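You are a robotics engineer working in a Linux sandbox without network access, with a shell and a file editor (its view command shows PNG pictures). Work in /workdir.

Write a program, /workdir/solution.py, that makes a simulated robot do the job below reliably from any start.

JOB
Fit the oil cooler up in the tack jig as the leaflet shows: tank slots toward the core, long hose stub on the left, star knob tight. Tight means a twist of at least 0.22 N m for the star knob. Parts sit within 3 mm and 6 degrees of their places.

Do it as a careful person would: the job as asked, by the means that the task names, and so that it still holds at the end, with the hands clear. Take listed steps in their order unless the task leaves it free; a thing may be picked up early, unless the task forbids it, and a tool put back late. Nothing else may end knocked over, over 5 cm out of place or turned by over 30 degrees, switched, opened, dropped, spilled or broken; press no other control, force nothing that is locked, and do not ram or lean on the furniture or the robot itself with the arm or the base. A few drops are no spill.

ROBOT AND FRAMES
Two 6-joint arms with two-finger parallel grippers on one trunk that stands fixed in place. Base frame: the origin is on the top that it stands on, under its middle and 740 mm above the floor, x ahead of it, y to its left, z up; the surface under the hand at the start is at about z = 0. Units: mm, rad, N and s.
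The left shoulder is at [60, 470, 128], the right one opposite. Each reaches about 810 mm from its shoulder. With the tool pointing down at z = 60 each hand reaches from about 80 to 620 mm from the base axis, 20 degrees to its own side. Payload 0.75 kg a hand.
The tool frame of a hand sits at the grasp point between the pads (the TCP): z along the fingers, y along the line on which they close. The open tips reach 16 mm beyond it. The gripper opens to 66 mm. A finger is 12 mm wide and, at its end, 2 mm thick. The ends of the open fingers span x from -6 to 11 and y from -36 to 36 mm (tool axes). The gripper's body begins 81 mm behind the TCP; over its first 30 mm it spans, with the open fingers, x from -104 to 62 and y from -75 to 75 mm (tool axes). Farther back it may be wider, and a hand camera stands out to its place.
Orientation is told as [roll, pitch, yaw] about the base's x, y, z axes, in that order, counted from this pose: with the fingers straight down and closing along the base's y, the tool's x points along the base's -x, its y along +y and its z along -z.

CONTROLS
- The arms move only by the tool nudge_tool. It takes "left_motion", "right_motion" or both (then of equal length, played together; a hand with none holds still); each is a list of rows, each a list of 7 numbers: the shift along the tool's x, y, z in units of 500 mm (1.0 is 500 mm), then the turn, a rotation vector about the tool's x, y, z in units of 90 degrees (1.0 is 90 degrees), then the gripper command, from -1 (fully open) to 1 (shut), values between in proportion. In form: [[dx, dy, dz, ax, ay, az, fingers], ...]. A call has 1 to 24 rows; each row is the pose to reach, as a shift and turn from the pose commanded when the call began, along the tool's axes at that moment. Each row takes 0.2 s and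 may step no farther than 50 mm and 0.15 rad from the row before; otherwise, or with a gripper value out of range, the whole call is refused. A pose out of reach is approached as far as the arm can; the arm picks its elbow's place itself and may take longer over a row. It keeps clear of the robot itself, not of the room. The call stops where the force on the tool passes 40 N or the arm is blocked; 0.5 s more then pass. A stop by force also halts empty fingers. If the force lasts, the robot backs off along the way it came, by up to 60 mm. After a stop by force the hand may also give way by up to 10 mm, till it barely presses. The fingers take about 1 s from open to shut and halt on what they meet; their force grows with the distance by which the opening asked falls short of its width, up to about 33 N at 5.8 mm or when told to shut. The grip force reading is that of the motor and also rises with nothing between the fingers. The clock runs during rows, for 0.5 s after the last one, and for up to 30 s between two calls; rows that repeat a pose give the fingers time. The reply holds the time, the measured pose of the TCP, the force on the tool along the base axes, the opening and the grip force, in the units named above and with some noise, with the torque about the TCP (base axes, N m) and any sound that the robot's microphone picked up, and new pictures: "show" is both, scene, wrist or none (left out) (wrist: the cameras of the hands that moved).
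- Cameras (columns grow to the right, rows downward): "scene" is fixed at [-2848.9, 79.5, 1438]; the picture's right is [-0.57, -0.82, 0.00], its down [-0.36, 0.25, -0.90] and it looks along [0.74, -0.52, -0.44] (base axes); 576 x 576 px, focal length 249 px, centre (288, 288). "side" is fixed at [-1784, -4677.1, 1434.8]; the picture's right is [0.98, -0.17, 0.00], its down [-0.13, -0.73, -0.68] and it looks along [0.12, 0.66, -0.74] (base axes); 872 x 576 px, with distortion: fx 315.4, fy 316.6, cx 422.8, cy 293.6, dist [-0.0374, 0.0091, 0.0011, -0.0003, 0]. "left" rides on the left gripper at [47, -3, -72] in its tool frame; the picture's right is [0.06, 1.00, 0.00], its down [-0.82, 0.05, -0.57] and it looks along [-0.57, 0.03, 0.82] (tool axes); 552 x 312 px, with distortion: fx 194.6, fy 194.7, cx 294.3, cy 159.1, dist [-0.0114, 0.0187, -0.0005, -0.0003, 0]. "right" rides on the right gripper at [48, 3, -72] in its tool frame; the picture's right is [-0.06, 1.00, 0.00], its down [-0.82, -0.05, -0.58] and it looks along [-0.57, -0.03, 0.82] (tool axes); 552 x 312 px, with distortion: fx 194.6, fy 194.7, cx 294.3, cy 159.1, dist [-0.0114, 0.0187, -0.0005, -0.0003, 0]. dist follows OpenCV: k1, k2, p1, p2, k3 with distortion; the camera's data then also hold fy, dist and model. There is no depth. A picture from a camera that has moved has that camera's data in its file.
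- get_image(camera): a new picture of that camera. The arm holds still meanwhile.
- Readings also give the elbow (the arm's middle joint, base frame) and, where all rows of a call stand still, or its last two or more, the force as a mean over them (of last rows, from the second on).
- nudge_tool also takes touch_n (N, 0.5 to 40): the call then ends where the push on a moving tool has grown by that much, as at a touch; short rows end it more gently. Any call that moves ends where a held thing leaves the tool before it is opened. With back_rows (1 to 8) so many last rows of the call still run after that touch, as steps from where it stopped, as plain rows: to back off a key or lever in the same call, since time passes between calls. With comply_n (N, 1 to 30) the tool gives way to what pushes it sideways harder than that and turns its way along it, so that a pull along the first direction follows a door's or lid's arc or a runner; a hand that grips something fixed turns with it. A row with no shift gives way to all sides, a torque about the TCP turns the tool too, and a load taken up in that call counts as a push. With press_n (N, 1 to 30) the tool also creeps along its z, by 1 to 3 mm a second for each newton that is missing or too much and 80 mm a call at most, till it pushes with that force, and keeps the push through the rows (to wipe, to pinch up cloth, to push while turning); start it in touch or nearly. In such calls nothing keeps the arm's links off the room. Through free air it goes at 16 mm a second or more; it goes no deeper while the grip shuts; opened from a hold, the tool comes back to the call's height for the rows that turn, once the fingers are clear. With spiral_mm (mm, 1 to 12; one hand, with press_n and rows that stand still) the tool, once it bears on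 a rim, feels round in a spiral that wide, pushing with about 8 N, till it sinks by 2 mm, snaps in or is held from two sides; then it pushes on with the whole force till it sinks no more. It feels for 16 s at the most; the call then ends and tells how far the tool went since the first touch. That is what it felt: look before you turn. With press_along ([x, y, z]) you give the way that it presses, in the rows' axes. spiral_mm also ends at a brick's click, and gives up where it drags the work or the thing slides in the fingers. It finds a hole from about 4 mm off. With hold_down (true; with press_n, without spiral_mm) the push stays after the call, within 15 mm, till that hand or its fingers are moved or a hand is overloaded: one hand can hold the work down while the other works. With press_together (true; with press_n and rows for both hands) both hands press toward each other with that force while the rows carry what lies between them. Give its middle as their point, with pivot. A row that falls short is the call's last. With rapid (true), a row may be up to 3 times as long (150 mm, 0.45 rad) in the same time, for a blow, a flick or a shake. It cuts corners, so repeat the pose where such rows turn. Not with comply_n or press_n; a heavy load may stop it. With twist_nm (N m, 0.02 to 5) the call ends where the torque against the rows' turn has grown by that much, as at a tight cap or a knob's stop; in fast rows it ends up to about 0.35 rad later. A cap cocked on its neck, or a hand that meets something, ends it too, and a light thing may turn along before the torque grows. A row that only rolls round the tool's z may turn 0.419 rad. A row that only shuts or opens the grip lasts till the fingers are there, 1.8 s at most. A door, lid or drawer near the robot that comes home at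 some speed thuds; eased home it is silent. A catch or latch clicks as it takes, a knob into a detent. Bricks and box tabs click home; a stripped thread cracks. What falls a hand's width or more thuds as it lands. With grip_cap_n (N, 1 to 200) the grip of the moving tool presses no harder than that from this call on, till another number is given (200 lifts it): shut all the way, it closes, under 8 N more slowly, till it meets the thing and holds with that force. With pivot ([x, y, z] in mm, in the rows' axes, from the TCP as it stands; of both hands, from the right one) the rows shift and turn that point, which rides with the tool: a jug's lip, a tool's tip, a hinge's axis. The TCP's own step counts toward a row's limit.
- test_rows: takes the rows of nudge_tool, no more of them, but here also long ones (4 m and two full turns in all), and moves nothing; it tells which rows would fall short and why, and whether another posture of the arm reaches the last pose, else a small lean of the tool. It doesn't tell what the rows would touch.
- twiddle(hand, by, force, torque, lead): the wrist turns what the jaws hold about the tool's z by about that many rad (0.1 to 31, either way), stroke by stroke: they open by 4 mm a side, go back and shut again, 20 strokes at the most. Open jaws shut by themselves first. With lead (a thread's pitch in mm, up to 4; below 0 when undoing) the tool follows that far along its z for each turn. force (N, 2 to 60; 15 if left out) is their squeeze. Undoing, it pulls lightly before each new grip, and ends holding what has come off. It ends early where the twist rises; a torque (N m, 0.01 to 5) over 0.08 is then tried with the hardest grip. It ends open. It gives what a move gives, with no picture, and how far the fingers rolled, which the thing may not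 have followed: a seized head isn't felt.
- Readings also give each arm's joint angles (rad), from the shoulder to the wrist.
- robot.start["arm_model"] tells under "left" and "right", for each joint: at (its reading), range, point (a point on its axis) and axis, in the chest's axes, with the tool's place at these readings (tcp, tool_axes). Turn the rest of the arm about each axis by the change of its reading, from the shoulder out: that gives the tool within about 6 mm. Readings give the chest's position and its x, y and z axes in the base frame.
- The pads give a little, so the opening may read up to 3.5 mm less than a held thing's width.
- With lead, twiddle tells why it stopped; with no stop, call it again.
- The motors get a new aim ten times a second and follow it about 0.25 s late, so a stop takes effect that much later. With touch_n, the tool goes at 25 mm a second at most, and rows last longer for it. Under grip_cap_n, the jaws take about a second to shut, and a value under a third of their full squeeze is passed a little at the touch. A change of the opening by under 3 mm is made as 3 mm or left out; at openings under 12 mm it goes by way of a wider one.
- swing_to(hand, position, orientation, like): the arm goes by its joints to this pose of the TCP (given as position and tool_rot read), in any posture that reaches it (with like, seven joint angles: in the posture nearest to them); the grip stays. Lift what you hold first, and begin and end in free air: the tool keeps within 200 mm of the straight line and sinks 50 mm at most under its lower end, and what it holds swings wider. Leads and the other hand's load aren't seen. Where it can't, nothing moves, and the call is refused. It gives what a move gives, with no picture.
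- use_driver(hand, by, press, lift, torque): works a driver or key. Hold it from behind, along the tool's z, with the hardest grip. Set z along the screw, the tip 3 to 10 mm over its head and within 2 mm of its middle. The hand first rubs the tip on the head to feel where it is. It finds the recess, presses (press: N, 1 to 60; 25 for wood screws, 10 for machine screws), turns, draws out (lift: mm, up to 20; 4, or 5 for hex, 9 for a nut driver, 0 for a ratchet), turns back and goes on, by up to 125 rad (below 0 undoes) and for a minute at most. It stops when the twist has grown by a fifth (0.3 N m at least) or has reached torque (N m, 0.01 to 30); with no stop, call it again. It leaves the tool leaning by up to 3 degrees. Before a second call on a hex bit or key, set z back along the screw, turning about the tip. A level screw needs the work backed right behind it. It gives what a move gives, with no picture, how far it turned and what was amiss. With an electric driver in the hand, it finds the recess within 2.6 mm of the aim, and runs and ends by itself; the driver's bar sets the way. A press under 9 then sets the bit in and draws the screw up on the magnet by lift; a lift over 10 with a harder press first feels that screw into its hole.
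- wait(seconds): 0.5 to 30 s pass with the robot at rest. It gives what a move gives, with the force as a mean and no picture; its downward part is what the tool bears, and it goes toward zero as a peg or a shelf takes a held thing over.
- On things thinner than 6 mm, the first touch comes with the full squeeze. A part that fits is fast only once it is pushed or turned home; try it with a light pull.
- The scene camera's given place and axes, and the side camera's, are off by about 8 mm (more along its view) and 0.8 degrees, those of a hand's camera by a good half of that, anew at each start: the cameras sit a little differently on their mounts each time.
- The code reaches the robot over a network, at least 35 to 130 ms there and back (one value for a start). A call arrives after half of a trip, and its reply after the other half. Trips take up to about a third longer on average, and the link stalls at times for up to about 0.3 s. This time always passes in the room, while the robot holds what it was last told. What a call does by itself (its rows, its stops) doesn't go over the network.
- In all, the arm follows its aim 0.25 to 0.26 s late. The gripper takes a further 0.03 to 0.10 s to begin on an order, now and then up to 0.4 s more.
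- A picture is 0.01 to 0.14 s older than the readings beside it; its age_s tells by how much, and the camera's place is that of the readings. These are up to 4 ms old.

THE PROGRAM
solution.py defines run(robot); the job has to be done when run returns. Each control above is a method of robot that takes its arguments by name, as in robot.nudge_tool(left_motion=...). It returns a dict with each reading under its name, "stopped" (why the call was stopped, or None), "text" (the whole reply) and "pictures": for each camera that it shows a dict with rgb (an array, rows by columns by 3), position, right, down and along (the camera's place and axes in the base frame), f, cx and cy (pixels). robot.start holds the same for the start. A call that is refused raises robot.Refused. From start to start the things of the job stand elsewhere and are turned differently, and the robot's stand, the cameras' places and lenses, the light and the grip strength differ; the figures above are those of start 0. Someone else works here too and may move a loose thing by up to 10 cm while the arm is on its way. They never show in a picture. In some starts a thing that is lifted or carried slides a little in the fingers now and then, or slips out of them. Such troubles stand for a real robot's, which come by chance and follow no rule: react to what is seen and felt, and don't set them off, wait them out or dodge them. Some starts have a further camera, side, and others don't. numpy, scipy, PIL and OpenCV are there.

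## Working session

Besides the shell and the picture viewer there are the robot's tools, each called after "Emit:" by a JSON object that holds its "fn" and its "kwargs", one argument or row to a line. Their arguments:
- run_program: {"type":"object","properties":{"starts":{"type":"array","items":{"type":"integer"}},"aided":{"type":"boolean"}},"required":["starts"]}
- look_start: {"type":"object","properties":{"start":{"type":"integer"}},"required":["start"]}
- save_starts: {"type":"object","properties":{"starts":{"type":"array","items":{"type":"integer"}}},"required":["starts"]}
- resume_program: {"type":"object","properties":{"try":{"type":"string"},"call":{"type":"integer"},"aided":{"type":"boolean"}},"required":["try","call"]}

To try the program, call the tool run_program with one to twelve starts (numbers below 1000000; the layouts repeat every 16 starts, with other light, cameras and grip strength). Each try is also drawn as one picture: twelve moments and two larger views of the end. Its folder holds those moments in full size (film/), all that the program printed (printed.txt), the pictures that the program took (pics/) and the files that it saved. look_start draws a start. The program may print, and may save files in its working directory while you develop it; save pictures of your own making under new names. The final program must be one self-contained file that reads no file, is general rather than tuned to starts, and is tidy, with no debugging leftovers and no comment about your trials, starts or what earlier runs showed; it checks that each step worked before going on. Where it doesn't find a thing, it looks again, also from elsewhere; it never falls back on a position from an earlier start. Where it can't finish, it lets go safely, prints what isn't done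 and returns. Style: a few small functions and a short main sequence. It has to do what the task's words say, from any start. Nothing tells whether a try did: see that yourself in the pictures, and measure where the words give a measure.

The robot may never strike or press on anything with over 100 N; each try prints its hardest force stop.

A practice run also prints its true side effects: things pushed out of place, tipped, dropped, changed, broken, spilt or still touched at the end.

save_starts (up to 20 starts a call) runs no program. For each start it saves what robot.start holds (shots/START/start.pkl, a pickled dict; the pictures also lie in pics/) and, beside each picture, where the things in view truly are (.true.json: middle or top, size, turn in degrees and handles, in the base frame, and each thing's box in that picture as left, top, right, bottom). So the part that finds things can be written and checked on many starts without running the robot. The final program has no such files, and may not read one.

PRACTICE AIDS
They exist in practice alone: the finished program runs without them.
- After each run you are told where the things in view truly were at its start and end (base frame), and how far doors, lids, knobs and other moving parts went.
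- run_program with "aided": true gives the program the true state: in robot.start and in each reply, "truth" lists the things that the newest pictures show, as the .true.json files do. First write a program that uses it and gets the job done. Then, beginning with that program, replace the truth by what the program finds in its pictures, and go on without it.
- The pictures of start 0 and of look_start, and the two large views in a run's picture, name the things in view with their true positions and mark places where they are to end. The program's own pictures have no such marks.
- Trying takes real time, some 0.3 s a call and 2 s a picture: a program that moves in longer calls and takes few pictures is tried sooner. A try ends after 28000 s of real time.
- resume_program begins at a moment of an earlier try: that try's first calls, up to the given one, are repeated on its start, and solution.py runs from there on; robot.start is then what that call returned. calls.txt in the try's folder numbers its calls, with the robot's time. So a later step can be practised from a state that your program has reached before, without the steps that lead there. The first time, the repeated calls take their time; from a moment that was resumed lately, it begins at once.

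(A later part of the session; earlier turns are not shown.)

```bash
cd /workdir && ls && wc -l src/*.py && cat build.py && cat src/a_geometry.py src/b_vision.py
```

```text
__pycache__
ba.py
build.py
crop.py
devtail.py
dv.py
est.py
h1.py
h2.py
hd.py
kin.py
mont.py
mv.py
old
pics
prog.py
runs
shapes.py
shots
show.py
slips.py
sm.py
solution.py
src
start0
sub.py
t1.py
t10.py
t11.py
t12.py
t13.py
t2.py
t3.py
t4.py
t5.py
t6.py
t7.py
t8.py
t9.py
tmp
tr.py
vis.py
x_a.py
x_all.py
x_k.py
x_spiral.py
x_survey.py
x_sw.py
  250 src/a_geometry.py
  184 src/b_vision.py
  192 src/c_arm.py
  192 src/d_bench.py
   99 src/e_plan.py
  231 src/f_actions.py
   88 src/g_main.py
 1236 total
import glob,sys
src=''.join(open(f).read() for f in sorted(glob.glob('/workdir/src/*.py')))
open('/workdir/prog.py','w').write(src)
blob=''
if len(sys.argv)>2:
    import pickle,base64,zlib
    blob='BLOB=%r\n'%base64.b64encode(zlib.compress(pickle.dumps(pickle.load(open(glob.glob('/workdir/runs/%s*/states.pkl'%sys.argv[2])[0],'rb'))[int(sys.argv[3])])))
if len(sys.argv)>1:
    if sys.argv[1]=='final': open('/workdir/solution.py','w').write(''.join(l for l in src.splitlines(True) if not l.rstrip().endswith('#D')))
    else: open('/workdir/solution.py','w').write(src+'\n\n'+open('/workdir/devtail.py').read()+blob+open(sys.argv[1]).read())
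"""Fits the oil cooler up in its tack jig, guided by the two hand cameras.

Every thing is a wire model that is fitted to the edges in the pictures.  The fingers and the jig calibrate
the cameras and the arms.  Poses are 4 x 4 matrices in the base frame; lengths are in mm, angles in rad.
"""
from collections import Counter, namedtuple
from copy import copy
from functools import cached_property, lru_cache
from itertools import product

import cv2
import numpy as np
from numpy.linalg import inv, norm, solve
from scipy.spatial import ConvexHull
from scipy.spatial.transform import Rotation


NOTES=[] #D
def note(*a): #D
    NOTES.append(' '.join('%.2f'%x if isinstance(x,(float,np.floating)) else str(x) for x in a)) #D
def est(*a): pass #D
def dg(x): return np.r_[x[:3],np.degrees(x[3:])].round(1) #D
def shown(view,*items): NOTES.append((view,items)) #D
class Trouble(Exception):
    """A step did not work."""


# ---------------------------------------------------------------- poses

def pose(place=(0, 0, 0), axes=np.eye(3)):
    T = np.eye(4)
    T[:3, :3], T[:3, 3] = axes, place
    return T


def shift(x=0, y=0, z=0):
    return pose((x, y, z))


def turn(axis, angle):
    """The turn about axis 0, 1 or 2."""
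    i, j, T = (axis + 1) % 3, (axis + 2) % 3, np.eye(4)
    T[i, i], T[i, j], T[j, i], T[j, j] = np.cos(angle), -np.sin(angle), np.sin(angle), np.cos(angle)
    return T


def motion(x):
    """The pose for a shift and a rotation vector."""
    return pose(x[:3], cv2.Rodrigues(np.array(x[3:], float))[0])


def offset(A, B):
    """The shift and rotation vector from A to B, in A's axes."""
    D = inv(A) @ B
    return np.r_[D[:3, 3], Rotation.from_matrix(D[:3, :3]).as_rotvec()]


def motions(xs):
    Ts = np.tile(np.eye(4), (len(xs), 1, 1))
    Ts[:, :3, :3], Ts[:, :3, 3] = Rotation.from_rotvec(xs[:, 3:]).as_matrix(), xs[:, :3]
    return Ts


def apply(T, points):
    return points @ T[:3, :3].T + T[:3, 3]


def apart(A, B):
    return norm(A[:2, 3] - B[:2, 3])


def heading(T):
    return np.arctan2(T[1, 0], T[0, 0])


def level(T):
    """The pose that stands flat on the table under T."""
    return shift(*T[:2, 3]) @ turn(2, heading(T))


DOWN = turn(1, np.pi)


# ---------------------------------------------------------------- models

class Shape:
    """Points on edges (place, direction, normal if it is a round side's outline, weight) and convex solids."""

    def __init__(self, edges=np.zeros((0, 10)), solids=()):
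        self.edges, self.solids = edges, list(solids)

    def __add__(self, other):
        return Shape(np.vstack([self.edges, other.edges]), self.solids + other.solids)

    def at(self, T):
        R, e = T[:3, :3], self.edges
        return Shape(np.c_[apply(T, e[:, :3]), e[:, 3:6] @ R.T, e[:, 6:9] @ R.T, e[:, 9]],
                     [planes @ inv(T) for planes in self.solids])

    @cached_property
    def planes(self):
        return np.vstack(self.solids).astype(np.float32), np.cumsum([0] + [len(s) for s in self.solids[:-1]])

    @cached_property
    def corners(self):
        """The corners of the box round the edges, down to z = 0."""
        points = np.vstack([self.edges[:, :3], (0, 0, 0)])
        return np.array(list(product(*zip(points.min(0), points.max(0)))))

    def gap(self, points):
        """How far the nearest of the points is outside the solids, up to 100 mm."""
        planes, first = self.planes
        low, high = points.min(0), points.max(0)
        bounds = planes[:, :3].clip(0) @ low + planes[:, :3].clip(None, 0) @ high + planes[:, 3]
        gap, points = 100.0, np.vstack([points.T, np.ones(len(points))])
        for bound, k in sorted(zip(np.maximum.reduceat(bounds, first), range(len(first)))):
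            if bound < gap:
                gap = min(gap, (self.solids[k] @ points).max(0).min())
        return gap

    def hides(self, eye, points):
        if not self.solids:
            return np.zeros(len(points), bool)
        planes, first = self.planes
        slope = planes[:, :3] @ (points - eye).T.astype(np.float32) + np.float32(1e-9)
        meet = -(planes @ np.float32([*eye, 1]) + np.float32(0.25))[:, None] / slope
        enter = np.maximum.reduceat(meet * (slope < 0), first)
        return (enter < np.minimum.reduceat(np.where(slope > 0, meet, np.float32(1)), first).clip(None, 1)).any(0)


def union(shapes):
    return sum(shapes, Shape())


def line(a, b, weight=1.0, normal=(0, 0, 0)):
    along = np.subtract(b, a)
    count = max(1, round(norm(along) / 2)) if weight else 0
    places = a + np.outer(np.arange(count) + 0.5, along / max(count, 1))
    return Shape(np.c_[places, np.tile([*along / norm(along), *normal, weight], (count, 1))])


def loop(corners, weight=1.0):
    return union(line(a, b, weight) for a, b in zip(corners, np.roll(corners, -1, 0)))


def rect(x0, x1, y0, y1, z):
    return np.array([[x0, y0, z], [x1, y0, z], [x1, y1, z], [x0, y1, z]], float)


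def circle(x, y, z, radius, angles=np.arange(12) * np.pi / 6):
    return np.c_[x + radius * np.cos(angles), y + radius * np.sin(angles), np.full(len(angles), z)]


def ring(x, y, z, radius, weight=1.0, start=0.0, sweep=2 * np.pi):
    count = max(2, round(max(radius / 2, 1.6) * sweep))
    angles = start + (np.arange(count) + 0.5) * sweep / count
    return Shape(np.c_[circle(x, y, z, radius, angles), circle(0, 0, 0, 1, angles + np.pi / 2),
                       np.tile([0, 0, 0, weight], (count, 1))])


def solid(*corners):
    return Shape(solids=[np.unique(ConvexHull(np.vstack(corners)).equations.round(6), axis=0)])


def prism(lower, upper, top=1.0, side=0.0, bottom=0.0):
    sides = union(line(a, b, side) for a, b in zip(lower, upper))
    return loop(upper, top) + sides + loop(lower, bottom) + solid(lower, upper)


def box(x0, x1, y0, y1, z0, z1, *weights):
    return prism(rect(x0, x1, y0, y1, z0), rect(x0, x1, y0, y1, z1), *weights)


def rod(x, y, z0, z1, radius, weight=1.0):
    sides = union(line((x, y, z0) + radius * n, (x, y, z1) + radius * n, weight, n)
                  for n in circle(0, 0, 0, 1, np.arange(16) * np.pi / 8))
    return sides + solid(circle(x, y, z0, radius), circle(x, y, z1, radius))


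def jig_shape():
    """The jig, with its origin on the table under the core's middle, y along the core and x toward the post."""
    shape = box(-45, 90, -155, 155, 0, 11.8, 1, 0, 0.3) + box(60.4, 79.8, -13.7, 13.7, 12, 98, 1, 0.5, 0.3)
    shape += rod(42, 0, 12, 121, 4, 0.4) + ring(42, 0, 122.5, 3) + rod(70, 0, 98, 110, 3) + ring(70, 0, 112.4, 1.6)
    profile = [(20.7, 12), (34.5, 12), (34.5, 38.1), (24.7, 38.1), (20.7, 32.2)]
    for a, b in product((1, -1), repeat=2):
        shape += prism(*(np.array([(a * x, b * y, z) for x, z in profile]) for y in (40.2, 63.9)), 1, 1, 1)
        shape += rod(a * 11, b * 133, 12, 22, 3, 0.5) + ring(a * 11, b * 133, 24.3, 1.6, 0.5)
    return shape


def knob_shape():
    lobe = ring(14.9, 0, 27, 4.95, 0.7, -1.4, 2.8) + ring(0, 0, 27, 15.2, 0.7, 0.36, 0.33)
    lobe += ring(14.9, 0, 14.8, 6, 1, -1.7, 3.4) + rod(15, 0, 15.3, 25.5, 5.3, 0)
    lobes = union(lobe.at(turn(2, k * np.pi / 3)) for k in range(6))
    return lobes + ring(0, 0, 27, 4.35, 2) + rod(0, 0, 24, 27, 15.2, 0) + rod(0, 0, 0, 24, 10, 0)


def finger_shape(opening):
    """The outline of both fingers in the tool's frame."""
    shape = Shape()
    for side in (1, -1):
        def at(x, y, z):
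            return x, side * (opening / 2 + y), z
        shape += line(at(8.8, 1.7, 13.7), at(17.5, 21.1, -30)) + line(at(-1.1, -0.2, 13.7), at(-18.9, 4.8, -35))
        shape += line(at(8.8, -0.2, 13.7), at(-1.1, -0.2, 13.7), 3)
    return shape


@lru_cache
def hand_points(opening):
    """Points on the outside of the hand, in the tool's frame."""
    def skin(near, far, spacing):
        rims = [np.vstack([np.linspace(a, b, int(np.ptp(far, axis=0).max() / spacing) + 2)
                           for a, b in zip(corners, np.roll(corners, -1, 0))]) for corners in (near, far)]
        return np.vstack(np.linspace(*rims, int((near[0, 2] - far[0, 2]) / spacing) + 2))
    finger = np.vstack([skin(rect(-3, 9, 0, 2.5, TIP), rect(-21, 21, 0, 25, -40), 6),
                        skin(rect(-21, 21, 0, 25, -40), rect(-26, 26, 0, 25, -81), 9)]) + (0, opening / 2, 0)
    body = [(-32, 32, -75, 75, -81, -115), (-104, -32, -28, 28, -92, -140), (32, 62, -20, 20, -62, -110)]
    return np.vstack([finger, finger * (1, -1, 1)]
                     + [skin(rect(*b[:4], b[4]), rect(*b[:4], b[5]), 12) for b in body])


TIP, PAD = 15.0, 3.5        # the fingertips' middle along the tool's z and x
JIG = jig_shape()
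LEAFLET = line((0, -210, 0), (0, 210, 0)) + solid(rect(0, 195, -212, 212, 0), rect(85, 105, -212, 212, 267))
ROBOT = rod(0, 0, 0, 600, 68, 0) + rod(60, 470, 0, 30, 105, 0) + rod(60, -470, 0, 30, 105, 0)
CLUTTER = solid(rect(-200, 900, -900, 900, 0), rect(-200, 900, -900, 900, 65))      # room for things not seen

# levels: heights of the clearest edges.  turns: how many ways round it fits.  width, grip: between the fingers,
# and the fingertips' x and z on it.  depth: how far it goes down from the first touch to its seat.
Kind = namedtuple("Kind", "name levels turns width grip depth shape")
FOOT = Kind("foot plate", (3.7, 16), 1, 33.4, (-13, 7), 12.3,
            box(-31, 31, -20, 20, 0, 3.7) + ring(21, 11, 3.7, 3.7, 2) + ring(21, -11, 3.7, 3.7, 2)
            + box(-27.7, 1.6, -16.7, 16.7, 3.7, 13.7, 0.3)
            + prism(rect(-27.7, 1.6, -16.7, 16.7, 13.7), rect(-26.3, 0.2, -15.3, 15.3, 16.1)))
CORE = Kind("core", (86,), 2, 40, (0, 72), 26, box(-79.7, 79.7, -19.9, 19.9, 0, 86, 1, 0.3, 0.3))
TANK = Kind("tank", (76,), 1, 40, (0, 58), 12,
            box(-18, 18, -19.9, 19.9, 0, 76, 1, 0.3, 0.4) + loop(rect(-15.2, 15.2, -17.2, 17.2, 76)))
LID = Kind("lid", (12,), 2, 40, (0, 8), 6,
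           box(-18.1, 18.1, -19.8, 19.8, 6, 12, 1, 0, 0.2) + ring(0, 0, 12, 9.75) + box(-15, 15, -17, 17, 0, 6, 0))
STUB = Kind("long hose stub", (44,), 12, 18.8, (0, 28), 8,
            ring(0, 0, 44, 6.15) + ring(0, 0, 44, 9.05) + rod(0, 0, 11, 43, 9.6, 0.3)
            + ring(0, 0, 10.2, 13.15) + rod(0, 0, 8, 10.2, 13, 0) + rod(0, 0, 0, 8, 9.4, 0))
BOSS = Kind("short boss", (24,), 12, 26, (0, 12), 8,
            ring(0, 0, 24, 6.1) + ring(0, 0, 24, 12.1) + rod(0, 0, 8, 23.5, 13, 0.2)
            + ring(0, 0, 8, 13, 0.2) + rod(0, 0, 0, 8, 9.4, 0))
STRAP = Kind("strap", (10,), 1, 26, (0, 2.5), 24.5,
             box(-47, 47, -13, 13, 0, 10, 1, 0.3, 0.5) + ring(9, 0, 10, 4.75, 2) + ring(37, 0, 10, 3.75, 2))
KNOB = Kind("star knob", (27,), 6, 38, (PAD, 13), 7, knob_shape())
STACKED = LID, STUB, BOSS       # these sit in another part, which can shift and rock


# ---------------------------------------------------------------- fitting models to pictures

Fit = namedtuple("Fit", "pose quality seen information")


class View:
    """A picture of a hand's camera, with the arm's joint readings and the part that the fingers leave free."""

    def __init__(self, arm, picture):
        self.arm, self.joints, self.opening = arm, arm.joints, arm.opening
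        self.image = picture["rgb"] * np.float32(100 / max(np.median(picture["rgb"][:120]), 40))
        self.focal = np.array([picture["f"], picture["fy"]])
        self.centre = np.array([picture["cx"], picture["cy"]]) - 0.5
        self.distortion = picture["dist"]
        self.update()

    def update(self):
        """Takes the camera's pose and the fingers' place in the picture from the arm's calibration."""
        self.camera = self.arm.true(self.joints) @ self.arm.mount
        self.free = np.ones(self.image.shape[:2], np.uint8)
        outline = np.array([(-1.1, -0.2, 13.7), (8.8, -0.2, 13.7), (8.8, 1.7, 13.7), (18.5, 23, -35), (22, 22, -43)])
        for side in (1, -1):
            corners = np.vstack([(-23, 6, -46), outline]) + (0, self.opening / 2, 0)
            uv = self.project(apply(inv(self.arm.mount), corners * (1, side, 1)))
            uv = np.vstack([uv, uv[-1] + (side * 500, 0), (uv[-1, 0] + side * 500, 999), uv[0] + 5 * (uv[0] - uv[1])])
            cv2.fillPoly(self.free, [uv.round().astype(np.int32)], 0)
        self.free = cv2.erode(self.free, np.ones((7, 7), np.uint8))

    def project(self, points):
        """Pixels of points that are given in the camera's frame."""
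        x, y = (points[..., k] / np.maximum(points[..., 2], 1) for k in (0, 1))
        k1, k2, p1, p2 = self.distortion[:4]
        r = np.minimum(x * x + y * y, 6)
        scale = 1 + k1 * r + k2 * r * r + 2 * p1 * y + 2 * p2 * x
        return np.stack([x * scale + p2 * r, y * scale + p1 * r], -1) * self.focal + self.centre

    def pixels(self, points):
        return self.project(apply(inv(self.camera), points))

    def sample(self, uv, image=None):
        uv = uv.astype(np.float32)
        return cv2.remap(self.image if image is None else image, uv[..., 0], uv[..., 1],
                         cv2.INTER_CUBIC if image is None else cv2.INTER_NEAREST)

    def cells(self, uv):
        """The rows and columns nearest to these pixels."""
        return tuple(uv[..., k].clip(0, self.free.shape[1 - k] - 1).round().astype(int) for k in (1, 0))

    def shows(self, uv, before_fingers=False):
        inside = ((uv > 4) & (uv < np.subtract(self.free.shape[::-1], 5))).all(-1)
        return inside & ((self.free[self.cells(uv)] > 0) | before_fingers)

    @cached_property
    def edge_maps(self):
        """For eight directions, how clearly each pixel lies near an edge with that normal."""
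        strength, angle = edge_field(cv2.GaussianBlur(self.image, (0, 0), 0.7))
        energies = (strength * np.maximum(2 * np.cos(angle - k * np.pi / 4) - 1, 0) for k in range(8))
        return np.array([cv2.GaussianBlur(e / (e + 36), (0, 0), 1.4) for e in energies])

    def visible(self, shape, T, others):
        """The shape's visible edge points, with their pixels, their normals in the picture and their weights."""
        to_camera, eye = inv(self.camera) @ T, (inv(T) @ self.camera)[:3, 3]
        edges, sight = shape.edges, shape.edges[:, :3] - eye
        edges = edges[abs((edges[:, 6:9] * sight).sum(1)) < 0.195 * norm(sight, axis=1)]
        inside = apply(to_camera, edges[:, :3])
        between = abs(apply(self.arm.mount, inside)[:, 1]) < self.opening / 2 + 1.5
        edges = edges[self.shows(self.project(inside), between) & (inside[:, 2] > 15)]
        edges = edges[~shape.hides(eye, edges[:, :3]) & ~others.hides(self.camera[:3, 3], apply(T, edges[:, :3]))]
        uv = self.project(apply(to_camera, edges[:, :3]))
        along = self.project(apply(to_camera, edges[:, :3] + edges[:, 3:6])) - uv
        length = norm(along, axis=1) + 1e-9
        return edges[:, :3], uv, along[:, ::-1] * (1, -1) / length[:, None], edges[:, 9] * np.minimum(length, 1)

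    def match(self, shape, T, others, reach):
        """For each visible point: how its pixel follows the pose, how far off the edge is, and two weights."""
        points, uv, normal, weight = self.visible(shape, T, others)
        if not len(points):
            return np.zeros((0, 9))
        steps = np.arange(-reach - 1, reach + 1.1, 0.5)
        across = uv[:, None] + steps[:, None] * normal[:, None]
        profile = sum(self.sample(across + k * normal[:, None, ::-1] * (1, -1)) for k in (-1, 0, 1)) / 3
        slope, steps = norm(profile[:, 2:] - profile[:, :-2], axis=2), steps[2:-2]
        a, b, c = slope[:, :-2], slope[:, 1:-1], slope[:, 2:]
        peaks = b * (b >= a) * (b > c)
        best = np.arange(len(b)), (peaks * np.exp(-(steps / reach) ** 2)).argmax(1)
        error = steps[best[1]] + 0.25 * (a - c)[best] / np.minimum((a - 2 * b + c)[best], -1e-6)
        to_camera = inv(self.camera) @ T
        inside = apply(to_camera, points)
        pull = normal * self.focal / inside[:, 2:]
        pull = np.c_[pull, -(pull * inside[:, :2]).sum(1) / inside[:, 2]] @ to_camera[:3, :3]
        clear = peaks[best] ** 2 / (peaks[best] ** 2 + 100)
        return np.c_[pull, np.cross(points, pull), error * (clear > 0), weight * clear, weight]

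    def score(self, shape, T, others, changes):
        """How well the shape's edges meet the picture's after each of the changes of its pose."""
        points, _, normal, weight = self.visible(shape, T, others)
        every = slice(None, None, len(points) // 250 + 1)
        direction = (np.arctan2(normal[every, 1], normal[every, 0]) * 8 / np.pi).round().astype(int) % 8
        moved = (inv(self.camera) @ T @ changes).astype(np.float32)
        uv = self.project(points[every].astype(np.float32) @ moved[:, :3, :3].transpose(0, 2, 1) + moved[:, None, :3, 3])
        return self.edge_maps[(direction, *self.cells(uv))] @ weight[every]


def edge_field(image):
    """The energy of the colour gradient and twice its direction."""
    gx, gy = cv2.Sobel(image, -1, 1, 0) / 8, cv2.Sobel(image, -1, 0, 1) / 8
    return cv2.cartToPolar((gx * gx - gy * gy).sum(2), 2 * (gx * gy).sum(2))


def refine(views, shape, T, expected, spread, others=Shape(), reaches=(4, 3, 2, 2)):
    """Moves the shape from T onto the edges; spread tells how far it may be from the expected pose."""
    prior = np.diag(np.array(spread, float) ** -2)
    for reach in reaches:
        rows = np.vstack([view.match(shape, T, others, reach) for view in views])
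        slopes, error, step = rows[:, :6], rows[:, 6], np.zeros(6)
        for _ in range(4):
            weight = rows[:, 7] / (1 + ((error - slopes @ step) / (0.3 * reach)) ** 2) ** 2
            information = slopes.T @ (slopes * weight[:, None])
            step = solve(information + prior, slopes.T @ (weight * error) - prior @ offset(expected, T))
        T = T @ motion(step)
    return Fit(T, weight.sum() / (rows[:, 8].sum() + 3), rows[:, 8].sum(), information)


def locate(view, shape, expected, spread, others=Shape()):
    """The best fit of the shape, searched for coarsely and then finely within the spread round the expected pose."""
    draws = np.random.default_rng(0).normal(size=(3000, 6)) * spread
    coarse = draws[np.argsort(-view.score(shape, expected, others, motions(draws)))[:20]]
    fine = coarse[:, None] + 0.15 * draws[:100]
    scores = view.score(shape, expected, others, motions(fine.reshape(-1, 6))).reshape(20, 100)
    best = fine[range(20), scores.argmax(1)][np.argsort(-scores.max(1))[:3]]
    fits = [refine([view], shape, T, expected, spread, others) for T in (expected, *expected @ motions(best))]
    return max(fits, key=lambda fit: fit.quality * np.sqrt(fit.seen))


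def sight(view, shape, spread, others=Shape()):
    """The camera's true pose, from a shape whose place in the base frame is known."""
    fit = locate(view, shape.at(inv(view.camera)), view.camera, spread, others)
    return fit._replace(pose=view.camera @ inv(fit.pose) @ view.camera)


# ---------------------------------------------------------------- searching the table

CELL = 2.0
TABLE_X, TABLE_Y = np.meshgrid(np.arange(-30, 680, CELL), np.arange(-500, 600, CELL), indexing="ij")


def from_above(view, z):
    """The picture as laid on the level plane at height z, and how well it shows each cell."""
    points = np.dstack([TABLE_X, TABLE_Y, np.full_like(TABLE_X, z)]).astype(np.float32)
    uv, rays = view.pixels(points), points - view.camera[:3, 3].astype(np.float32)
    steepness = -rays[..., 2] / norm(rays, axis=2)
    return view.sample(uv), (view.shows(uv) * (steepness - 0.5).clip(0, 0.3)).astype(np.float32)


def edge_plan(views, z):
    """The edges on which the views agree at height z, as two maps: cosine and sine of twice their direction."""
    total, count = 0, 0.1
    for view in views:
        image, weight = from_above(view, z)
        energy, angle = edge_field(image)
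        strength = weight * energy / (energy + 25)
        total, count = total + np.dstack([strength * np.cos(angle), strength * np.sin(angle)]), count + weight
    return cv2.GaussianBlur(total / count[..., None], (0, 0), 0.7)


def candidates(plans, shape, yaws, count):
    """The poses on the table, with their scores, at which the shape's level edges fit the edge plans best."""
    level = abs(shape.edges[:, 5]) < 0.1
    layers = [Shape(shape.edges[level & (abs(shape.edges[:, 2] - z) < 1.2)]) for z in plans]
    half, scores = int(norm(shape.edges[:, :2], axis=1).max() / CELL) + 1, []
    for yaw in yaws:
        score = 0
        for layer, plan in zip(layers, plans.values()):
            edges, kernel = layer.at(turn(2, yaw)).edges, np.zeros((2 * half + 1, 2 * half + 1, 2), np.float32)
            angle, cells = 2 * np.arctan2(-edges[:, 4], edges[:, 3]), (edges[:, :2] / CELL + half).round().astype(int)
            np.add.at(kernel, tuple(cells.T), np.c_[np.cos(angle), np.sin(angle)] * edges[:, 9:])
            score += sum(cv2.filter2D(plan[..., k], -1, kernel[..., k]) for k in (0, 1))
        scores.append(score / np.float32(union(layers).edges[:, 9].sum()))
    best, which = np.max(scores, 0), np.argmax(scores, 0)
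    peaks = np.argwhere(best == cv2.dilate(best, np.ones((15, 15))))
    peaks = peaks[np.argsort(-best[tuple(peaks.T)])[:count]]
    return [(best[i, j], shift(TABLE_X[i, j], TABLE_Y[i, j]) @ turn(2, yaws[which[i, j]])) for i, j in peaks]
```

```bash
cd /workdir && cat src/c_arm.py src/d_bench.py
```

```text
# ---------------------------------------------------------------- the arms

UPPER_ARM, ELBOW_LEAD, FOREARM, HAND = 305.94, np.arctan(0.2), 300.0, 199.7
JOINT_MIN = np.array([-2.7, -1.8, 0.38, -1.7, 0.1, -3.03])
JOINT_MAX = np.array([2.7, 1.21, 3.09, 1.7, 2.19, 3.03])
SLACK = np.array([2, 11, 7, 4, 6, 3]) / 1000        # how far friction holds each joint back
SAG = np.array([0, 17, 8, 0, 0, 0]) / 1000          # how far weight draws it on
FULL_OPENING = 66.0


def forward(shoulder, q):
    return (pose(shoulder) @ turn(2, q[0]) @ turn(1, q[1]) @ shift(60, 0, 300) @ turn(1, q[2] - np.pi / 2)
            @ shift(FOREARM) @ turn(0, q[3]) @ turn(1, q[4]) @ turn(0, q[5]) @ shift(HAND) @ turn(1, np.pi / 2))


def inverse(shoulder, T):
    wrist = T[:3, 3] - HAND * T[:3, 2] - shoulder
    span = min(norm(wrist), UPPER_ARM + FOREARM - 0.01)
    lead = np.arccos((UPPER_ARM ** 2 + span ** 2 - FOREARM ** 2) / (2 * UPPER_ARM * span))
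    bend = np.arccos((span ** 2 - UPPER_ARM ** 2 - FOREARM ** 2) / (2 * UPPER_ARM * FOREARM))
    q = np.arctan2(wrist[1], wrist[0]), np.arctan2(norm(wrist[:2]), wrist[2]) - lead - ELBOW_LEAD, bend + ELBOW_LEAD
    M = (turn(2, q[0]) @ turn(1, q[1] + q[2] - np.pi / 2)).T[:3, :3] @ T[:3, :3] @ turn(1, -np.pi / 2)[:3, :3]
    return np.r_[q, np.arctan2(M[1, 0], -M[2, 0]), np.arccos(M[0, 0].clip(-1, 1)), np.arctan2(M[0, 1], M[0, 2])]


def camera_pose(picture):
    axes = np.c_[picture["right"], picture["down"], picture["along"]]
    return pose(picture["position"], Rotation.from_matrix(axes).as_matrix())


class Arm:
    """One arm.  Its poses are true ones: the readings with the calibrated joint errors added."""

    def __init__(self, robot, side):
        self.robot, self.side = robot, side
        self.sign = 1 if side == "left" else -1
        self.shoulder = np.array([60.0, 470 * self.sign, 128])
        self.errors, self.trim, self.grip = np.zeros(6), -SAG, FULL_OPENING
        self.aim, self.wanted, self.load, self.tried = self.read(robot.start), None, None, []
        self.mount = self.given_mount = inv(self.aim) @ camera_pose(robot.start["pictures"][side])

    def read(self, reply):
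        axes = Rotation.from_euler("xyz", reply[self.side + "_tool_rot"]).as_matrix()
        reading = pose(reply[self.side + "_position"], axes) @ DOWN
        self.joints, self.opening = inverse(self.shoulder, reading), reply[self.side + "_grip_width"]
        self.twist, self.elbow = reply[self.side + "_wrist_torque"][2], reply[self.side + "_joint angles"][3]
        return reading

    def true(self, joints):
        return forward(self.shoulder, joints + self.errors)

    @property
    def tool(self):
        return self.true(self.joints)

    @property
    def cargo(self):
        return self.load.shape.at(self.tool) if self.load else Shape()

    def solve(self, T):
        return inverse(self.shoulder, T) - self.errors

    def reaches(self, T, margin=0.1):
        q = self.solve(T)
        return (q > JOINT_MIN + margin).all() and (q < JOINT_MAX - margin).all()

    def look(self):
        """Takes a picture.  After settle, it also learns how far the joints have fallen short."""
        picture = self.robot.get_image(camera=self.side)["pictures"][self.side]
        self.joints = (self.joints + inverse(self.shoulder, camera_pose(picture) @ inv(self.given_mount))) / 2
        if self.wanted is not None:
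            short, self.wanted = (self.wanted - self.joints).clip(-0.03, 0.03), None
            self.trim = self.trim + short - 0.4 * short.clip(-0.003, 0.003)
        return View(self, picture)

    def nudge(self, poses, **options):
        """Commands these poses, one row each.  Returns why the arm stopped short, or None."""
        fingers = 1 - 2 * self.grip / FULL_OPENING
        rows = np.array([[*offset(self.aim, T) / np.repeat([500, np.pi / 2], 3), fingers] for T in poses])
        reply = self.robot.nudge_tool(**{self.side + "_motion": rows.round(9).tolist()}, **options)
        reading = self.read(reply)
        self.aim, self.wanted = reading if reply["stopped"] else poses[-1], None
        if "out of reach" in reply["text"]:
            self.aim = forward(self.shoulder, self.joints + self.trim)
            raise Trouble("the %s arm does not reach far enough" % self.side)
        if self.load and not self.holds(self.load.kind):
            lost, self.load = self.load, None
            raise Trouble("the %s has left the hand" % lost.kind.name)
        return reply["stopped"]

    def play(self, path, pace=1.0, **options):
        """Commands these joint angles one after the other.  Returns why the arm stopped short, or None."""
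        poses, last = [], inverse(self.shoulder, self.aim)
        for q in np.clip(path, JOINT_MIN, JOINT_MAX):
            course = [forward(self.shoulder, between) for between in np.linspace(last, q, 9)]
            steps = np.array([offset(a, b) for a, b in zip(course, course[1:])]) / np.repeat([45, 0.14], 3)
            count = int(8 * norm(steps.reshape(-1, 3), axis=1).max() / pace) + 1
            poses += [forward(self.shoulder, between) for between in np.linspace(last, q, count + 1)[1:]]
            last = q
        for first in range(0, len(poses), 24):
            stopped = self.nudge(poses[first:first + 24], **options)
            if stopped:
                return stopped
        return None

    def go(self, path):
        if self.play(path):
            raise Trouble("the %s arm met something on its way" % self.side)

    def swing(self, q):
        """Commands these joint angles outright, whatever the command and the posture were."""
        T = forward(self.shoulder, q)
        angles = Rotation.from_matrix((T @ DOWN)[:3, :3]).as_euler("xyz")
        reply = self.robot.swing_to(hand=self.side, position=T[:3, 3].tolist(), orientation=angles.tolist(),
                                    like=np.insert(q, 2, 0).tolist())
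        reading = self.read(reply)
        self.aim = reading if reply["stopped"] else T

    def relax(self):
        """Commands the hand to where it is, so that it neither presses nor creeps on."""
        self.go([self.joints + self.trim])

        self.relax()
        self.grip = min(opening, FULL_OPENING)
        self.nudge([self.aim] * 5)

    def holds(self, kind):
        return -7 < self.opening - kind.width < 4

    def lead(self, T):
        """How far each joint's command has to be ahead while the tool sinks at T."""
        return SLACK * np.where(self.solve(T) - self.solve(shift(z=2) @ T) > -2e-4, 1, -1)

    def settle(self, T, way=()):
        """Comes down on T slowly, with every joint's slack taken up the same way."""
        q, lead = self.solve(T) + self.trim, self.lead(T)
        back = self.solve(shift(z=4) @ T) + self.trim - 0.003 * np.sign(lead)
        if not self.reaches(T, 0):
            raise Trouble("the %s arm does not reach far enough" % self.side)
        self.go([*way, *[back - 1.5 * lead] * 3, *np.linspace(back, q, 4) + lead, q + lead])
        self.wanted = self.solve(T)

    def sink(self, T, depth, step):
        """Goes straight down from T, step mm at a time, while the hand follows.  Returns how far it falls short."""
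        lead, done = self.trim + self.lead(T), 0
        for reach in np.linspace(0, depth, int(np.ceil(depth / step / 5)) + 1)[1:]:
            stopped = self.play([self.solve(shift(z=-z) @ T) + lead for z in (*np.linspace(done, reach, 6)[1:], reach)])
            if stopped or self.tool[2, 3] > T[2, 3] - reach + 11:
                break
            done = reach
        return self.tool[2, 3] - T[2, 3] + depth

    def feel_in(self):
        """Presses lightly and feels round in a spiral till the load sinks into its seat."""
        self.relax()
        self.nudge([self.aim] * 2, press_n=6, spiral_mm=4, press_along=(-self.tool[2, :3]).tolist())
        self.swing(self.joints + self.trim)

    def rise(self, *heights):
        """Goes straight up through these heights above where the hand is."""
        start = self.tool
        self.go([self.solve(self.raised(start, start[2, 3] + z)) + self.trim for z in heights])

    def raised(self, T, z):
        """T at height z, drawn in toward the shoulder if it would be out of reach."""
        T = shift(z=z - T[2, 3]) @ T
        wrist = T[:3, 3] - HAND * T[:3, 2] - self.shoulder
        return shift(*wrist[:2] * min(0, np.sqrt(594 ** 2 - wrist[2] ** 2) / norm(wrist[:2]) - 1)) @ T

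    def climb(self, T, z, detour):
        """The joint angles from T up to height z and then, with a detour, out to where it is clear of the trunk."""
        rise = max(z - T[2, 3], 0)
        poses = [self.raised(T, T[2, 3] + h) for h in np.linspace(0, rise, int(rise / 30) + 2)]
        poses.append(self.raised(shift(detour * max(220 - T[0, 3], 0)) @ T, T[2, 3] + rise))
        return np.unwrap([self.solve(P) for P in poses], axis=0).clip(JOINT_MIN, JOINT_MAX)

    def route(self, goal, obstacles):
        """The commands for the lowest way up, across and down to the goal that keeps the hand and its load clear."""
        start, points, obstacles = self.tool, hand_points(max(self.grip, round(self.opening))), obstacles + CLUTTER
        if self.load:
            points = np.vstack([points, self.load.shape.edges[:, :3], apply(self.load.pose, self.load.kind.shape.corners)])
        for margin, z, detour in product((12, 1), np.arange(95, 330, 15), (False, True)):
            up, down = self.climb(start, z, detour), self.climb(goal, z, detour)[::-1]
            corners = [*up[-2:], *down[:2]]
            across = np.vstack([np.linspace(a, b, int(abs(a - b).max() / 0.05) + 2) for a, b in zip(corners, corners[1:])])
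            if all(obstacles.gap(apply(shift(z=-15) @ self.true(q), points)) > margin for q in across):
                self.last_route=(margin,z,detour) #D
                return np.vstack([up[1:], down[:-1]]) + self.trim
        raise Trouble("there is no free way for the %s arm" % self.side)


# ---------------------------------------------------------------- what stands on the bench

PITCH, THREAD = 1.25, 7.5       # the stud's pitch, and how far the knob has to go down on it

# The leaflet's steps: each part with its seat's place and turn on the jig.  The knob's is at the thread's start.
STEPS = [(FOOT, 0, 112, 12, 90), (FOOT, 0, -112, 12, -90), (CORE, 0, 0, 12, 90),
         (TANK, 0, 99, 16, 90), (TANK, 0, -99, 16, -90), (LID, 0, 99, 86, 90), (LID, 0, -99, 86, -90),
         (STUB, 0, 99, 90, 90), (BOSS, 0, -99, 90, -90), (STRAP, 33, 0, 98, 0), (KNOB, 42, 0, 108 + THREAD, 90)]

# The places from which each hand looks at the table, as outlook takes them.  It rests at the last one.
SURVEY = [(200, -76, 280, 20, 10), (330, -72, 280, 20, -40), (480, -64, 230, 0, 0), (450, -45, 270, 0, -10),
          (400, -36, 270, 10, -30), (420, -25, 270, 10, 10), (350, -30, 270, 20, 40), (330, -12, 280, 20, -30),
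          (180, -12, 280, 20, 0)]
ON_JIG = 8                              # a part that stands higher than this is on the jig
FLAT = 3, 3, 0.01, 1e-4, 1e-4, 0.1      # how far a thing that stands on the table may be from a first guess


def outlook(arm, radius, bearing, z, tilt, yaw):
    """A tool pose round the arm's shoulder; the angles are in degrees."""
    return (shift(*arm.shoulder[:2], z) @ turn(2, arm.sign * np.radians(bearing)) @ shift(radius)
            @ turn(2, arm.sign * np.radians(yaw)) @ turn(1, np.radians(tilt)) @ DOWN)


def jig_guesses(views, yaws):
    return [T for _, T in candidates({12: cv2.GaussianBlur(edge_plan(views, 12), (0, 0), 2)}, JIG, yaws, 3)]


def root_information(fit, floor):
    """The matrix that weighs a pose's difference from a fit, which is trusted no better than floor."""
    covariance = inv(fit.information / 4 + np.diag(np.repeat([1e-4, 10.0], 3))) + np.diag(np.repeat(floor, 3) ** 2)
    return np.linalg.cholesky(inv(covariance)).T


class Part:
    """A part with its pose.  While it is held, that is in the tool's frame, and grip is the tool's intended pose on it.

    A tank is not sure until it has been seen on which side its slots are.
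    """

    def __init__(self, kind, T):
        self.kind, self.pose, self.grip, self.sure = kind, T, None, kind is not TANK

    @property
    def shape(self):
        return self.kind.shape.at(self.pose)


class Bench:
    def __init__(self, robot):
        self.arms = [Arm(robot, "left"), Arm(robot, "right")]
        self.jig, self.leaflet, self.loose, self.fitted = None, Shape(), [], []
        self.sightings, self.mounts = [], {}

    def survey(self, arm, variation):
        """Pictures of the arm's side of the table; each variation takes them from other places."""
        views, change, arm.grip = [], np.multiply((-25, 4, 0, 0, 20), np.sin(2.2 * variation)), FULL_OPENING
        for place in [*SURVEY[:-1] + change, SURVEY[-1]]:
            arm.go([arm.solve(outlook(arm, *place)) + arm.trim] * 3)
            views.append(arm.look())
        return views

    def find_mount(self, arm, views):
        """Where the camera sits on the hand, from the fingers in the mean of the pictures."""
        mean = copy(views[0])
        mean.image, mean.camera = np.mean([view.image for view in views], 0), arm.given_mount
        mean.free = np.ones_like(mean.free)
        for spread in ((4, 4, 9), (2, 2, 4)):
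            fit = sight(mean, finger_shape(mean.opening), [*spread, 0.005, 0.005, 0.005])
            mean.camera = fit.pose
        note('mount',arm.side,fit.quality,offset(arm.given_mount,fit.pose)) #D
        arm.mount, self.mounts[arm] = fit.pose, (fit.pose, root_information(fit, (0.15, 0.001)))
        for view in views:
            view.update()

    def find_jig(self, views):
        """The jig's pose as one arm's views have it, with each view's true camera pose for that jig."""
        best = None
        for T in jig_guesses(views, np.radians(np.arange(0, 360, 4))):
            near = sorted(views, key=lambda view: -view.visible(JIG, T, Shape())[3].sum())[:4]
            fits = [sight(view, JIG.at(T), np.repeat([8, 0.025], 3)) for view in near]
            worth = sum(fit.seen * fit.quality ** 2 for fit in fits)
            note('  jig?',T[:2,3],round(worth),np.array([f.quality for f in fits])) #D
            if best is None or worth > best[0]:
                best = worth, T, zip(near, fits)
        self.jig = best[1]
        for view, fit in best[2]:
            self.note_sighting(view, fit)

    def note_sighting(self, view, fit):
        if fit.quality > 0.38 and fit.seen > 80:
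            self.sightings.append((view.arm, view.joints, inv(self.jig) @ fit.pose, root_information(fit, (0.7, 0.002))))

    def calibrate(self):
        """Finds the joints' errors, the cameras' mounts and the jig's place that explain all sightings of the jig."""
        def misfit(x):
            self.jig, priors = shift(*x[:2]) @ turn(2, x[2]), []
            for arm, values in zip(self.arms, x[3:].reshape(2, 12)):
                mount, root = self.mounts[arm]
                arm.errors, arm.mount = values[:6], mount @ motion(values[6:])
                priors += [values[:6] / 0.04, root @ values[6:]]
            return np.array(priors + [root @ offset(self.jig @ camera, arm.true(joints) @ arm.mount)
                                      for arm, joints, camera, root in self.sightings])

        x = np.r_[self.jig[:2, 3], heading(self.jig),
                  np.ravel([[arm.errors, offset(self.mounts[arm][0], arm.mount)] for arm in self.arms])]
        for tolerance in (50, 10, 4, 4):
            error = misfit(x)
            weight = np.repeat(1 / np.hypot(1, norm(error, axis=1) / tolerance), 6)
            slopes = np.array([(misfit(x + step) - error).ravel() / 1e-5 for step in 1e-5 * np.eye(len(x))]).T
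            x = x - np.linalg.lstsq(slopes * weight[:, None], error.ravel() * weight, rcond=None)[0]
        r=misfit(x) #D
        misfit(x)
        note('cal',self.jig[:2,3],np.degrees(x[2]).round(2),norm(r,axis=1).round(1),[(a.errors*1000).round() for a in self.arms],*[offset(self.mounts[a][0], a.mount)*[1,1,1,1e3,1e3,1e3] for a in self.arms]) #D

    def get_bearings(self, views):
        """Calibrates the arms and finds the jig and the leaflet."""
        self.sightings = []
        for arm in self.arms:
            own = [view for view in views if view.arm is arm]
            self.find_mount(arm, own)
            self.find_jig(own)
        self.calibrate()
        self.sightings = []
        for view in views:
            view.update()
            self.note_sighting(view, sight(view, JIG.at(self.jig), np.repeat([2, 0.005], 3)))
        if any(sum(sighting[0] is arm for sighting in self.sightings) < 3 for arm in self.arms):
            self.jig = None
            raise Trouble("the jig is not found")
        self.calibrate()
        for view in views:
            view.update()
        self.find_leaflet(views)

    def follow_jig(self, views):
        """Finds the jig anew, in case it has been pushed along with what is fitted in it."""
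        work, yaws = self.work().at(inv(self.jig)), heading(self.jig) + np.radians(np.arange(-32, 33, 4))
        guesses = self.jig, jig_guesses(views, yaws)[0]
        fits = [refine(views, work, T, T, FLAT, reaches=(6, 4, 3, 2, 2)) for T in guesses]
        jig = max(fits, key=lambda fit: fit.quality).pose
        note('follow',[f.quality for f in fits],dg(offset(self.jig,jig))) #D
        for part in self.fitted:
            part.pose = jig @ inv(self.jig) @ part.pose
        self.jig = jig

    @property
    def missing(self):
        return [step[0] for step in STEPS[len(self.fitted):]]

    def seat(self, step=None):
        """The seat for this step, or for the next one.

        A stacked part mostly follows the one below it, and a lid keeps a little away from the core's edge.
        """
        step = len(self.fitted) if step is None else step
        kind, x, y, z, yaw = STEPS[step]
        seat = self.jig @ shift(x, y, z) @ turn(2, np.radians(yaw))
        if kind in STACKED:
            below = self.fitted[step - 2]
            seat[:2, 3] += 0.6 * (below.pose @ shift(z=below.kind.levels[-1]) - seat)[:2, 3]
        return seat @ shift(0.6 * (kind is LID))

    def work(self, but=None):
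        """The jig with all that is fitted in it."""
        jig = Shape() if self.jig is None else JIG.at(self.jig)
        return jig + union(part.shape for part in self.fitted if part is not but)

    def things(self, but=None):
        return self.work(but) + self.leaflet + ROBOT + union(part.shape for part in self.loose if part is not but)

    def find_leaflet(self, views):
        for score, T in candidates({0: edge_plan(views, 0)}, LEAFLET, np.radians(np.arange(-40, 41, 2)), 1):
            if score > 0.6 and apart(T, self.jig) > 200:
                self.leaflet = LEAFLET.at(T)

    def find_parts(self, views, kinds):
        """Finds parts of these kinds on the table, the clearest first.  A part that lies on the jig is kept as known."""
        self.loose = [part for part in self.loose if part.pose[2, 3] > ON_JIG]
        plans, found = {z: edge_plan(views, z) for kind in kinds for z in kind.levels}, []
        for kind in {kind.name: kind for kind in kinds}.values():
            step = 4 / norm(kind.shape.edges[:, :2], axis=1).max()
            yaws = np.arange(0, 2 * np.pi / kind.turns, step if kind.turns < 12 else 1)
            found += [(score, kind, T) for score, T in candidates({z: plans[z] for z in kind.levels}, kind.shape, yaws, 6)]
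        wanted = Counter(kind.name for kind in kinds) - Counter(part.kind.name for part in self.loose)
        for score, kind, T in sorted(found, key=lambda entry: -entry[0]):
            middle = apply(T, kind.shape.edges[:, :3] * (0.6, 0.6, 0.5))
            if wanted[kind.name] and score > 0.36 and self.things().gap(middle) > 0:
                self.loose.append(Part(kind, refine(views, kind.shape, T, T, FLAT).pose))
                wanted[kind.name] -= 1
                note('found',kind.name,score,T[:2,3]) #D
```

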